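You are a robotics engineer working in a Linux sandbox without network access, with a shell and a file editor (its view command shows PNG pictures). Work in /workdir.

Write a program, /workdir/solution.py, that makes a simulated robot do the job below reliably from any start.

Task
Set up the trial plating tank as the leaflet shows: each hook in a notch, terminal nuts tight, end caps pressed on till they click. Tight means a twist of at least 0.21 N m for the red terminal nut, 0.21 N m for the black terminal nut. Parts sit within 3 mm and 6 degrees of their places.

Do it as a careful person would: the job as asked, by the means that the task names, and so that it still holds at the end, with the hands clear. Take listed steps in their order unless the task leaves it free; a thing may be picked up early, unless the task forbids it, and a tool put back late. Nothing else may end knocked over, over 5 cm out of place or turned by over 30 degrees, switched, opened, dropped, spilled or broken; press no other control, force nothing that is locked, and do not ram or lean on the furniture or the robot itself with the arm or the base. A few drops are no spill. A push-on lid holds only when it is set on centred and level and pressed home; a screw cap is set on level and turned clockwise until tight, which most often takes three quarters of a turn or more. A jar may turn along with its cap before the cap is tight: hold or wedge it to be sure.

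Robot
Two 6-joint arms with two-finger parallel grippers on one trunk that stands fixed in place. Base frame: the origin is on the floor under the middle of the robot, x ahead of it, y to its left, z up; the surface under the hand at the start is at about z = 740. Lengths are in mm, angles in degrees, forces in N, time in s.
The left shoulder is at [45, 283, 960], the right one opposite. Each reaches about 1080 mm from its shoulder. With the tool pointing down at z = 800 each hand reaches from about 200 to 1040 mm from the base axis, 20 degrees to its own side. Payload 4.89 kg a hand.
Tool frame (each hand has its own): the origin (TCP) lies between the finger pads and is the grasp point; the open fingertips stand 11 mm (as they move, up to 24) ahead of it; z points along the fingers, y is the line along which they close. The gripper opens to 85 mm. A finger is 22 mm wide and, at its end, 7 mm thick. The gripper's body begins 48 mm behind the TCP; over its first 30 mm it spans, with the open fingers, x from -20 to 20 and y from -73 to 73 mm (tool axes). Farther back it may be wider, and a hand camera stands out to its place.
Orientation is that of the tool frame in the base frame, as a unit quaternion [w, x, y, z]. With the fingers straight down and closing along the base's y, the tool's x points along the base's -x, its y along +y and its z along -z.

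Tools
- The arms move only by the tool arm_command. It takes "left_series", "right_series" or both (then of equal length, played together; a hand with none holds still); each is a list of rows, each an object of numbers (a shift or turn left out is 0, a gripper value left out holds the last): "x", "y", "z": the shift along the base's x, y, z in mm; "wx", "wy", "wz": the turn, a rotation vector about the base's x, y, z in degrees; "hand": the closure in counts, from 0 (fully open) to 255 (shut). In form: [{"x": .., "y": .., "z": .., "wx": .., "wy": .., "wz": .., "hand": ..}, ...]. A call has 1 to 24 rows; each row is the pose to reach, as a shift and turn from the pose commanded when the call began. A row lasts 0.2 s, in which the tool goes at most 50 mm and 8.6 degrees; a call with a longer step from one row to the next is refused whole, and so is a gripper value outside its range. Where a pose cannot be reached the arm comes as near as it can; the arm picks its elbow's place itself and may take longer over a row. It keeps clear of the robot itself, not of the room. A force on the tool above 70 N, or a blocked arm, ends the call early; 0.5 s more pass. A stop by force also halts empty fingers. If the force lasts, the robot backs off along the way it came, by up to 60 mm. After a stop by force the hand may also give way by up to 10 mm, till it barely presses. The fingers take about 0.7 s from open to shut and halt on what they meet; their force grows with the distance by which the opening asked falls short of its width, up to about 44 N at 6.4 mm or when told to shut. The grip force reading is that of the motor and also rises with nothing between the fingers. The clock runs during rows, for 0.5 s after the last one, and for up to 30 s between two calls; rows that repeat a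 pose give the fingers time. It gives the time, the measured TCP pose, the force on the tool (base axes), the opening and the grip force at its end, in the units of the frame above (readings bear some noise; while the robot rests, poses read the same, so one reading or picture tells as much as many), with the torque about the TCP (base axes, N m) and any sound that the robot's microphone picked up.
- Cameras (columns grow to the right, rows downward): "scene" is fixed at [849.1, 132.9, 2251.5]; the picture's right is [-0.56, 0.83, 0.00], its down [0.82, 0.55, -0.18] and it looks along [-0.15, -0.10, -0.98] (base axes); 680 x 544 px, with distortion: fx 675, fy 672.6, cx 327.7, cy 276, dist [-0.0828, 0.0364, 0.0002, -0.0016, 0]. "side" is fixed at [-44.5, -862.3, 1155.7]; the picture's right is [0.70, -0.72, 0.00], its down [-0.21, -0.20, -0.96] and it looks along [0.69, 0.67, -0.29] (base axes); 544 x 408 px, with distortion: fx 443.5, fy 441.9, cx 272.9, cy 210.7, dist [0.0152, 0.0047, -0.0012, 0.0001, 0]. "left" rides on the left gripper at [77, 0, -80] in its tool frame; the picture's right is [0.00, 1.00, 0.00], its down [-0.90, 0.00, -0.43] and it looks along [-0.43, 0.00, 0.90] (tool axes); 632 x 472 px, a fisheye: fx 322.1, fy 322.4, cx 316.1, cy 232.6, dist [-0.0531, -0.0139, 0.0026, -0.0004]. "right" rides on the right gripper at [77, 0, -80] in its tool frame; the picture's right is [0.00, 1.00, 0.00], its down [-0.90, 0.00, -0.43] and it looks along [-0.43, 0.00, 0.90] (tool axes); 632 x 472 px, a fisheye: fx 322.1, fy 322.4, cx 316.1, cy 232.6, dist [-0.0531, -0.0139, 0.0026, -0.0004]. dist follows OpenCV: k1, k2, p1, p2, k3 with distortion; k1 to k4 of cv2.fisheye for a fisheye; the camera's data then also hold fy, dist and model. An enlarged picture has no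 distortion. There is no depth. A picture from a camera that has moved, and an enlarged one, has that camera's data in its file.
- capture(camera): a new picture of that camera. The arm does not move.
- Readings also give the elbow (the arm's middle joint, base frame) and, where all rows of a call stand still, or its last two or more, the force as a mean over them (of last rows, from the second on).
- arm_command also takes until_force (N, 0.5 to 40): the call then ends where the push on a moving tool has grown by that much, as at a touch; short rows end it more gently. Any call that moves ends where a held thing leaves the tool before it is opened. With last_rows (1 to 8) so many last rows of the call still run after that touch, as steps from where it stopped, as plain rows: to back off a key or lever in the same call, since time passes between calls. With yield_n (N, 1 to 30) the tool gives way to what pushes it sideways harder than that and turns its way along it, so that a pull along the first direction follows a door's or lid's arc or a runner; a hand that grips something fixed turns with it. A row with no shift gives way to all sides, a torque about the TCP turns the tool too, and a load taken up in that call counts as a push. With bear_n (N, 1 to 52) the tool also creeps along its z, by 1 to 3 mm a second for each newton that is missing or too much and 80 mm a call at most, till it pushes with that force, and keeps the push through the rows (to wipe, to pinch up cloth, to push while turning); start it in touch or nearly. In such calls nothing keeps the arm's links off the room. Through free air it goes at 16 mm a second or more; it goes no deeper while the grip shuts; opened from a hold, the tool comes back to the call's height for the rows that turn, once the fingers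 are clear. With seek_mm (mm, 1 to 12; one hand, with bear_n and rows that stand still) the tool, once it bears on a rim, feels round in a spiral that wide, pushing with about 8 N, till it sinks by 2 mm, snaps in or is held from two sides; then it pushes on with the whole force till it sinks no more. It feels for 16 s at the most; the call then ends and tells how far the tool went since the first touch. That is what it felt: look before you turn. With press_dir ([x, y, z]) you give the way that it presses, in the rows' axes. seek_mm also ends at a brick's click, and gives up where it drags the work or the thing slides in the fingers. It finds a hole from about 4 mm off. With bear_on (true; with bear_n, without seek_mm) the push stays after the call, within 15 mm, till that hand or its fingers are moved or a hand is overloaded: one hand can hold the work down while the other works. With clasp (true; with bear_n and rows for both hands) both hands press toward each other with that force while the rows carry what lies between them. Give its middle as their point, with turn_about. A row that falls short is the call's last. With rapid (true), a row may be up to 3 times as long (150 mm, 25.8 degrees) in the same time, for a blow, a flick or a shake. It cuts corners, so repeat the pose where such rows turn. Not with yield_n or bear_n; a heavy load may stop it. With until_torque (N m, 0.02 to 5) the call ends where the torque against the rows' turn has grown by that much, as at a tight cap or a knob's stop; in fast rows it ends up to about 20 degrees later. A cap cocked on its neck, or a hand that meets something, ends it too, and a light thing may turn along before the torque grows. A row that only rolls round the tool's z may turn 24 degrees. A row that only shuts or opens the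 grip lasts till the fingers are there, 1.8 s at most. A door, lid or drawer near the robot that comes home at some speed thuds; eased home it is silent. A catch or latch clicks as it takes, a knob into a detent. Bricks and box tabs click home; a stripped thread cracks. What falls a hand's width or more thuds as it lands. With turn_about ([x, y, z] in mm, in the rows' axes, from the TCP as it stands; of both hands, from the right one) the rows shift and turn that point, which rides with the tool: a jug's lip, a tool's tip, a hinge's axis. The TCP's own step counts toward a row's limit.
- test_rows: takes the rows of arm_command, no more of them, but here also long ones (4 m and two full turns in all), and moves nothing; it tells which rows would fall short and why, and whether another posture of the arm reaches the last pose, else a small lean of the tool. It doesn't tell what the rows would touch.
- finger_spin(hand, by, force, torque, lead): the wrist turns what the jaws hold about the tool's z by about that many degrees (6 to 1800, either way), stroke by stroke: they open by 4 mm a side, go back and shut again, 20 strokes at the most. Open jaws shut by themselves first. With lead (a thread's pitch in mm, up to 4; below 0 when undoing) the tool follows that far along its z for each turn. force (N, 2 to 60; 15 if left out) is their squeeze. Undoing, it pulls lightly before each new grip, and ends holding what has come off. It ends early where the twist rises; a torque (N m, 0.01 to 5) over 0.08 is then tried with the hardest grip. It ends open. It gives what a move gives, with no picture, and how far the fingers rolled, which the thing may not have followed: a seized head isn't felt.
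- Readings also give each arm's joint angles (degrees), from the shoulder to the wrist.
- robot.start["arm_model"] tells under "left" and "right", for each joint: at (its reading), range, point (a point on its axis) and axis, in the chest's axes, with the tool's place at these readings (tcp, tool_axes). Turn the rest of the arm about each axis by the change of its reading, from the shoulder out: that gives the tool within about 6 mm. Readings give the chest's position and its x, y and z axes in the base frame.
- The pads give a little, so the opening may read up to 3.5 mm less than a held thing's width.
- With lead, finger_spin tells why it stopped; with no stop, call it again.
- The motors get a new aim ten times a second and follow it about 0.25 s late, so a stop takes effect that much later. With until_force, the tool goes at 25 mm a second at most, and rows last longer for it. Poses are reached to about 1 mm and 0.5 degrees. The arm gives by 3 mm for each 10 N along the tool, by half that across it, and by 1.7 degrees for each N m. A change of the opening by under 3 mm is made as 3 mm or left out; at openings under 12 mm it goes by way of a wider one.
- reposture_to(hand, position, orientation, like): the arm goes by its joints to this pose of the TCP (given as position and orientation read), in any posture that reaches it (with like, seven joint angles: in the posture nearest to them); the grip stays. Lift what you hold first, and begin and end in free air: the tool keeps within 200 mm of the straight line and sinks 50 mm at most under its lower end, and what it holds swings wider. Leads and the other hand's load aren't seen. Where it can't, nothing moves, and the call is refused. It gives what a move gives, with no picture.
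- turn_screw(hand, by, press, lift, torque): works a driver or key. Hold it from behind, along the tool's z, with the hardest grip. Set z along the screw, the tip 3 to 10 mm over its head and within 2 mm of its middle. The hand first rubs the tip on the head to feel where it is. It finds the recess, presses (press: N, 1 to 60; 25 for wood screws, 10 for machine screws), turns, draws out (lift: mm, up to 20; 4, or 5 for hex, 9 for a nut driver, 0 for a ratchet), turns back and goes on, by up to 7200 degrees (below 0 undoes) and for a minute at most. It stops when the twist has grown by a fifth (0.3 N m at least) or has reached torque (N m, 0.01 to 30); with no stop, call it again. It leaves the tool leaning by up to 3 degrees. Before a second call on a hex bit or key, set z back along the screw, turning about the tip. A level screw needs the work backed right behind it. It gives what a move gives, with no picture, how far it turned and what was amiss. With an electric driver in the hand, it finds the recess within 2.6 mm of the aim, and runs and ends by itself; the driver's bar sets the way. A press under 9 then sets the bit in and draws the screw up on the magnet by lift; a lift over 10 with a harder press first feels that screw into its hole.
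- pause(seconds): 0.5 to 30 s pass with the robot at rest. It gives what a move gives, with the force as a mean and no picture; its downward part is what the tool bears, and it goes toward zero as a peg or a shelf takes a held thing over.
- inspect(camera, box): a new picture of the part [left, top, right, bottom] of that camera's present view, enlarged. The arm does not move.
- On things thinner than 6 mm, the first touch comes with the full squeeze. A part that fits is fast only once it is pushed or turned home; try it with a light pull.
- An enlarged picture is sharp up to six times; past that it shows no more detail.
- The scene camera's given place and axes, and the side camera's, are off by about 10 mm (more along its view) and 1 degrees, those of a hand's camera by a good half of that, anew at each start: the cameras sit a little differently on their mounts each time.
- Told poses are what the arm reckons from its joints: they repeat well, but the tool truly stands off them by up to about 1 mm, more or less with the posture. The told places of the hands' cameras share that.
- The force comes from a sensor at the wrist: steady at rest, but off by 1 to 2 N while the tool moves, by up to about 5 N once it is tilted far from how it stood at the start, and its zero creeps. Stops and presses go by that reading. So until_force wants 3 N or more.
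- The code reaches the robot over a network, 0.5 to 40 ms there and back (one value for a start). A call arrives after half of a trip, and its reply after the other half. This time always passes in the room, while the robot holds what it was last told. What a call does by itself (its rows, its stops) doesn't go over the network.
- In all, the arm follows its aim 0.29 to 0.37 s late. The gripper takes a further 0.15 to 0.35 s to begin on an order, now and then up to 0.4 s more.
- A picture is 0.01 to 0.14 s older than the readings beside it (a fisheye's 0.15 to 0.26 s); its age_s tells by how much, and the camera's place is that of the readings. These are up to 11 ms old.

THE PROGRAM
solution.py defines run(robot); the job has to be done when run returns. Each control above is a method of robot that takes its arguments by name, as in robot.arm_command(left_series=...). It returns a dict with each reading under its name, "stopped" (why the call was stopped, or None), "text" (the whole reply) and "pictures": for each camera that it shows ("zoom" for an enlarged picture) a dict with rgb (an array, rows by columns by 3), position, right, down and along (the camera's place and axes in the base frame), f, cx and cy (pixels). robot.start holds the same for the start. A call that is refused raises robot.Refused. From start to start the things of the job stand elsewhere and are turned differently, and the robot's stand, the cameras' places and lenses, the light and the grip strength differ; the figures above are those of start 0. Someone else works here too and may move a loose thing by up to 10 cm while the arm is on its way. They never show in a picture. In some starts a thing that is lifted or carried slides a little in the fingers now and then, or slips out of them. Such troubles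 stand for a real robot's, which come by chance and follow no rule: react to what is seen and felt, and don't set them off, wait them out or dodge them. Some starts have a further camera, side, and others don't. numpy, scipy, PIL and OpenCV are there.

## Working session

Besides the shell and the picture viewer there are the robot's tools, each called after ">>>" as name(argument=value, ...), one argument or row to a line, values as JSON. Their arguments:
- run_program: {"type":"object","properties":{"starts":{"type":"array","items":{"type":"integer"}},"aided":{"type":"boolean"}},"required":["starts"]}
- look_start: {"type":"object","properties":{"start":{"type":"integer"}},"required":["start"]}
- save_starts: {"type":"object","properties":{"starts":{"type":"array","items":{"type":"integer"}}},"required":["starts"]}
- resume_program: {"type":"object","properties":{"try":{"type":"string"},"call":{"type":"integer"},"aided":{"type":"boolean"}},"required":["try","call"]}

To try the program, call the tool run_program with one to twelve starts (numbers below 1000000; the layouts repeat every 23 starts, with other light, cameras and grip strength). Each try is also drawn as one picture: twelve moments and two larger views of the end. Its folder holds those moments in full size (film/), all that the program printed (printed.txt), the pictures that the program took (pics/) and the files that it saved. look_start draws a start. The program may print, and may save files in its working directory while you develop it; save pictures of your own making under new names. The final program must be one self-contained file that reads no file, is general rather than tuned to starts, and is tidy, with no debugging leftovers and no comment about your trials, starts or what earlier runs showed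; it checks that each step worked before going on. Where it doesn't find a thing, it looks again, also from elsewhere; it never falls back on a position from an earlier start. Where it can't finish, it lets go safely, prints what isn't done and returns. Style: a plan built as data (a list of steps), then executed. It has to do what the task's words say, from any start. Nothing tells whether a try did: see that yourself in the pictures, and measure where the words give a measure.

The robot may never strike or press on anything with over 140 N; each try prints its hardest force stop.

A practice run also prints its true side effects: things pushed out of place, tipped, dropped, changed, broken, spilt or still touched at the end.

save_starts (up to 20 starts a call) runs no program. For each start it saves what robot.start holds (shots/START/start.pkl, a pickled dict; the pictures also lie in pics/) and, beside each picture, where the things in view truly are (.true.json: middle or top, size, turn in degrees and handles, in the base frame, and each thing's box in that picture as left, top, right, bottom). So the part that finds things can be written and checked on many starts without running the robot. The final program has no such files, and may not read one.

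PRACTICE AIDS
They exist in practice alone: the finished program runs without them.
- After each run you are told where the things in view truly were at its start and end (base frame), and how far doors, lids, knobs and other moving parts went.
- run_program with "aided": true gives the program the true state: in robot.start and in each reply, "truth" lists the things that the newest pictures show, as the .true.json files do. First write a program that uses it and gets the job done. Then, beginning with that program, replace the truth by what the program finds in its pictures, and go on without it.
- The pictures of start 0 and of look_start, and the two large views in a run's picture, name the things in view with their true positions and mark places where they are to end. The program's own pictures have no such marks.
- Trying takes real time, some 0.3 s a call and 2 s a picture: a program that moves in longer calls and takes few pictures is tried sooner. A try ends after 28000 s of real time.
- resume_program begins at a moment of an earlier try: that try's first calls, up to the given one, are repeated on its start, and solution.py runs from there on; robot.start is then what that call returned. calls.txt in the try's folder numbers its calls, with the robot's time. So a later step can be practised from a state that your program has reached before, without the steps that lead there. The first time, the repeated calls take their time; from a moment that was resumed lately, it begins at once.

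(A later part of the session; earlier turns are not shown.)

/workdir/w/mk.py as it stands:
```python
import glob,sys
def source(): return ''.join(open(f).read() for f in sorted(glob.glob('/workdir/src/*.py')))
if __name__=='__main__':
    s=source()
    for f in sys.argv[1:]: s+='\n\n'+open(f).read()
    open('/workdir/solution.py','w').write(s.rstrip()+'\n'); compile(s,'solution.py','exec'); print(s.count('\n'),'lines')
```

```bash
cd /workdir && python3 w/mk.py && python3 w/lint.py; for f in src/*.py; do awk -v f=$(basename $f .py) 'length>120{print f":"FNR":"length}' $f; done | tr '\n' ' '; cp solution.py w/before_tidy.py; which black yapf autopep8 ruff flake8 pyflakes pylint
```

```text
3059 lines
unused []
rectangle shadows {'corners'}
common_landmarks shadows {'alike'}
raise_lines shadows {'run'}
corner_guesses shadows {'alike'}
along_legs shadows {'corners'}
centring shadows {'run'}
slips shadows {'swings'}
__init__ shadows {'corners'}
_real_edges shadows {'filled'}
passing shadows {'strain'}
ways shadows {'run'}
hand_over unused {'step'}
put_down unused {'step'}
seat unused {'part'}
10_shape:97:123 20_fit:43:126 30_world:36:129 30_world:47:132 40_arm:14:121 40_arm:157:127 40_arm:240:125 40_arm:247:124 40_arm:258:129 40_arm:310:125 55_detect:56:122 55_detect:74:128 55_detect:135:128 55_detect:238:125 55_detect:335:121 60_scout:19:121 60_scout:21:121 60_scout:22:124 60_scout:23:121 60_scout:35:128 60_scout:119:122 60_scout:146:124 60_scout:208:122 60_scout:245:123 60_scout:253:121 60_scout:254:128 60_scout:277:122 70_grips:24:131 70_grips:57:130 70_grips:81:122 70_grips:100:132 70_grips:233:123 70_grips:273:128 70_grips:284:129 70_grips:305:138 70_grips:318:132 70_grips:328:121 70_grips:329:121 70_grips:351:123 70_grips:353:130 70_grips:379:137 70_grips:389:125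 70_grips:400:126 70_grips:422:132 70_grips:423:121 70_grips:424:124 70_grips:436:126 70_grips:449:131 70_grips:457:125 70_grips:466:127 75_room:6:124 75_room:7:125 75_room:19:128 75_room:21:140 75_room:33:127 75_room:53:128 75_room:55:125 75_room:72:122 75_room:96:121 75_room:112:121 78_inspect:22:135 78_inspect:43:124 78_inspect:90:131 78_inspect:98:130 78_inspect:115:121 80_work:74:122 80_work:104:121 80_work:301:125 which: no black in (/usr/local/sbin:/usr/local/bin:/usr/sbin:/usr/bin:/sbin:/bin)
which: no yapf in (/usr/local/sbin:/usr/local/bin:/usr/sbin:/usr/bin:/sbin:/bin)
which: no autopep8 in (/usr/local/sbin:/usr/local/bin:/usr/sbin:/usr/bin:/sbin:/bin)
which: no ruff in (/usr/local/sbin:/usr/local/bin:/usr/sbin:/usr/bin:/sbin:/bin)
which: no flake8 in (/usr/local/sbin:/usr/local/bin:/usr/sbin:/usr/bin:/sbin:/bin)
which: no pyflakes in (/usr/local/sbin:/usr/local/bin:/usr/sbin:/usr/bin:/sbin:/bin)
which: no pylint in (/usr/local/sbin:/usr/local/bin:/usr/sbin:/usr/bin:/sbin:/bin)
```

```bash
cd /workdir && for f in src/*.py; do awk -v f=$(basename $f .py) 'length>120{print f":"FNR"|"$0}' $f; done
```

```text
10_shape:97|            a, b = ((self.boxes[:, end].T[..., None] + inward - start) / way for end, inward in enumerate((inset, -inset)))
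20_fit:43|        a, b = ((bounds[:, k] + pad - ends[:, 0]) / (ends[:, 1] - ends[:, 0] + 1e-9) for k, pad in enumerate((-reach, reach)))
30_world:36|        return [part for part, (x, y, z) in places.items() if self.in_tank(part.middle) or x < 170 and y < 125 and z > DECK - 15]
30_world:47|        return (np.abs(local[..., :2] - (0, -20)) < (145, 115)).all(-1) | (local[..., 2] > 290) | (points[..., 0] < self.front + 80)
40_arm:14|    + [(-41, y, z, 16) for y in (-7, 7) for z in (-92, -108)] + [(82, 0, -98, 22), (62, 0, -104, 15), (45, 0, -108, 15)],
40_arm:157|            gap = np.minimum(self.rig.world.clearance(centres, radii, skip or ()), (centres[:, 9:, 0] - radii[9:] - 90).min(1))
40_arm:240|            beside = part.middle + np.vstack([radius * bearing(np.arange(radius, radius + 360, 60)) for radius in (60, 110)])
40_arm:247|        random, spots = self.rig.random, [pose(DOWN, (x, y * self.side, 1130)) for x in (400, 550) for y in (-500, -250, 0)]
40_arm:258|            places = self.frames(np.linspace(nodes[:, None], nodes, 8))[0][..., :3, :] @ self.grip @ [*self.held.shape.middle, 1]
40_arm:310|        return self.reaches(goal) and self.off_other(*self.balls(self.sweep(self.angles, self.joints(goal), 60))).min() < 120
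55_detect:56|            at = np.clip(((apply(inverse(poses[k]), points[near]) - low) / cell).astype(int), 0, np.array(grid.shape) - 1)
55_detect:74|    found = np.reshape([glance(shape.points[rims], shape.tangents[rims], poses, view, 1.8) for view in views], (len(views), -1))
55_detect:135|        spot = low[used].mean(0) if k < len(low) else np.linalg.solve(across.sum(0), (across @ eye[used, :, None]).sum(0))[:, 0]
55_detect:238|                 for spot, strength in self._spots[tint] if 2 < self.world.gaps(spot[None], 0, bench=False, clutter=False)[0]
55_detect:335|            for guess in sorted((self.tested(kind, T, True) for T in batch), key=lambda thing: -thing.score)[:count + 8]:
60_scout:19|             ((560, -50, 1230), (700, 120), 60), ((560, 160, 1220), (490, 20), -100), ((450, 200, 1170), (820, 50), -10),
60_scout:21|             ((600, 380, 1250), (760, 330), 0), ((760, 560, 1260), (880, 480), -20), ((620, 600, 1220), (740, 350), -80),
60_scout:22|             ((560, 520, 1220), (430, 430), -100), ((520, 650, 1220), (520, 560), -20), ((420, 620, 1170), (620, 380), -60),
60_scout:23|             ((330, 480, 1200), (430, 480), 0), ((420, 420, 1200), (350, 420), -40), ((350, 380, 1170), (600, 330), -30),
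60_scout:35|    return middle + np.vstack([radius * bearing(np.arange(0, 360, 30)), radius / 2 * bearing(np.arange(15, 360, 60)), [0 * EZ]])
60_scout:119|                 for drop in np.arange(0, z - world.top, 20) for back in range(0, 200 if x > world.wall - 260 else 1, 25)]
60_scout:146|        return grid[behind | beyond & ((grid[:, 2] < 80) | (grid[:, 0] > world.wall - 330))] * (1, side, 1) + world.top * EZ
60_scout:208|        """See where the tank and all loose parts are; those that are gone may be in the way at this place of the tank."""
60_scout:245|            if thing is not but and sum(view.sees(points, self.world.without(thing)).mean() > share for view in views) > 2:
60_scout:253|        finder = Finder(self.world, self.look(points, 5, np.vstack([points, disc(fixture.middle, 170)]), (), (fixture,)))
60_scout:254|        found = [finder.tested(fixture.kind, finder.tested(fixture.kind, fixture.pose, True, [fixture]).pose, False, [fixture])]
60_scout:277|        usable &= (apply(poses, balls[:, :3])[..., 2] - balls[:, 3]).min(-1) > self.world.top + self.headroom * (not hand)
70_grips:24|    return [((0, 0, 18 if kind == "heater" else 9), ALL_ROUND, head)] + [((0, 0, z), ALL_ROUND[::2], rod) for z in (-30, -55, -80)]
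70_grips:57|        ways = np.array([(apply(turn(axis, np.arange(0, 360, 15)), [EX if axis[2] else EZ])[:, 0], [axis] * 24) for axis in axes])
70_grips:81|    for anchor, axes, width in grip_sites(part.kind) + [((x, 0, 6), [EZ], 12) for x in (-10, 10) if part.kind in HANGERS]:
70_grips:100|            found.append((pose(R[k[good]], anchor) @ pose(None, offsets), spans, skew[k[good]] / 15 + 8 / bite[good] + lever / 100))
70_grips:233|        free[free] = self.world.clearance(apply(tools[free], balls[:, :3]), balls[:, 3], self.skip, 3, clutter=False) > -12
70_grips:273|            self._takers[arm] = sorted(itertools.islice(found, 120 if self.part.kind in BARS else 14), key=lambda pair: pair[0])
70_grips:284|                if share_well(hold, width, theirs, taker.width, margin) and share_well(theirs, taker.width, hold, width, margin):
70_grips:305|                cost += 0.1 * (tilt_of(tools) / 55) ** 2 + np.maximum(0, 1 - np.minimum(q - one.limits[0], one.limits[1] - q).min(1) / 20)
70_grips:318|                    gap = np.minimum(gap, one.clearance(one.joints(poses[k] @ its @ shift(z=-back)), False, size + GAPE, self.skip))
70_grips:328|        cells = np.array([(nearest + x, y, self.world.top + 8) for x in range(0, 170, 25) for y in range(-500, 500, 25)])
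70_grips:329|        room = [replace(thing, pose=thing.home).distance(cells) for thing in self.world.things if thing.home is not None]
70_grips:351|        cost += 0.15 * np.maximum(0, 30 - self.world.clearance(apply(poses, shape.sparse_skin), 0, self.skip, bench=False))
70_grips:353|        return Move(cost.min(), "rest", self.part, arm, poses[cost.argmin()], hold, width) if np.isfinite(cost.min()) else NO_MOVE
70_grips:379|        return [thing for thing in self.world.all("stand", "tank") if self.part.kind in INSTRUMENTS and thing.distance(rod).min() < -1.5]
70_grips:389|        ways += [[rise * EZ, run * way, lift * EZ] for run in (12, 40, 90, 160) for rise in (4, 22, 50) for lift in (70, 140)
70_grips:400|                    and self.world.clearance(skin + shifts[:, None], 0, skip, 2, bench=False, clutter=False).min() > allowed):
70_grips:422|            if (cost < best[0] and arm.reaches(tools).all() and arm.clearance(arm.joints(tools[:1]), False, width, self.skip)[0] > 4
70_grips:423|                    and self.world.clearance(apply(tools, balls[:, :3]), balls[:, 3], skip, 3, clutter=False).min() > 0.2
70_grips:424|                    and not (self.skewed and self.world.clearance(turned_skin + shifts[shifts[:, 2] > 55, None], 0, skip, 3,
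70_grips:436|                cost += 3 * np.abs(tools[k, 2, 1]) * (abs(self.part.pose[2, 2]) < 0.3) + self.mistrust(self.holds[numbers[k]])
70_grips:449|        least_onward = np.where(self.suits(self.holds, self.widths), 0, PASS_COST) if self.step else np.full(len(tools), REST_COST)
70_grips:457|                        one is arm and dot(hold[:3, :3], other[:3, :3]).min() > 0.99 and norm(hold[:3, 3] - other[:3, 3]) < 9
70_grips:466|                    best = cheapest([best, Move(cost + onwards[likeness] + extra, "pick", self.part, arm, self.part.pose, hold,
75_room:6|    "rack": [((x, y, 103), EY, 14) for x in (0, -45, 45) for y in (-33, 33)] + [((x, 0, 100), EX, 10) for x in (-113, 113)],
75_room:7|    "tank": [((0, -101.4, 106), EY, 5.8), ((0, 81.1, 113), EY, 47.1), ((-126, 0.7, 113), EX, 38), ((126, 0.7, 113), EX, 38)],
75_room:19|    swept = sum(fixture.shape.distance(apply(inverse(poses), part.skin)).min() < min(fixture.distance(part.skin).min(), 1) - 1.5
75_room:21|    cost = SLIDE_COST + norm(way) / 100 + 3 * swept + 2 * (world.snags(skin, 3) + world.intrusion(skin, 3)).max() + (fixture.kind == "tank")
75_room:33|    moves = (sliding(rig, fixture, goal) for goal in (fixture.home, *moved(fixture.home, 20 * bearing(np.arange(0, 360, 45)))))
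75_room:53|             if fixture.distance(part.middle)[0] < 300 for way in bearing(np.arange(0, 360, 90)) for distance in (60, 110, 160)]
75_room:55|              if apply(goal, fixture.shape.skin)[:, 0].min() > min(max(300, world.front + 20), fixture.skin[:, 0].min() - 1)]
75_room:72|    gaps = {other: other.distance(part.skin).min() for other in world.loose if other is not part and other not in waiting}
75_room:96|    """Does the move lift a bar so far from its middle, for the depth of its bite, that it would swing in the fingers?"""
75_room:112|        if (np.isfinite(strain(move.arm, moved(bar.pose @ move.hold, shifts), move.width + move.gape, None, [bar])).all()
78_inspect:22|        found[k] += np.nan_to_num(glance(points[inner], tangents[inner], moved(T, shifts), view, 1.8)) / (1 + 10 / (inner.sum() + 0.1))
78_inspect:43|        T, tally = fit(part.shape, part.pose, [view], self.world.things, CLOSING_IN, (2, 0.7, 1, 1, 3, 1), arm.pose[:3, :3])
78_inspect:90|        seen = [fit(base.shape, T, [view], others, CLOSING_IN[1:], (1, 1, 0.05, 0.01, 0.01, 0.1), pivot=spot)[0] for view in views]
78_inspect:98|        angle = angle_between(local[:3, 2], EZ) if len(step.turns) > 2 else min(differ(local, turn(EZ, a))[1] for a in step.turns)
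78_inspect:115|        """Is a part in its seat? Looks from further sides if these views leave a doubt; if amiss, it counts as loose."""
80_work:74|            seats = arm.firm and arm.held.kind == step.kind and not (self.done(step) or self.world.strays or self.baffled)
80_work:104|        """No move was found: see whether the parts and the clutter lie otherwise than thought, or find further parts."""
80_work:301|            if (part.kind == step.kind or step is CLEAR and part in self.cramped) and fixture.distance(part.middle)[0] < 160:
```

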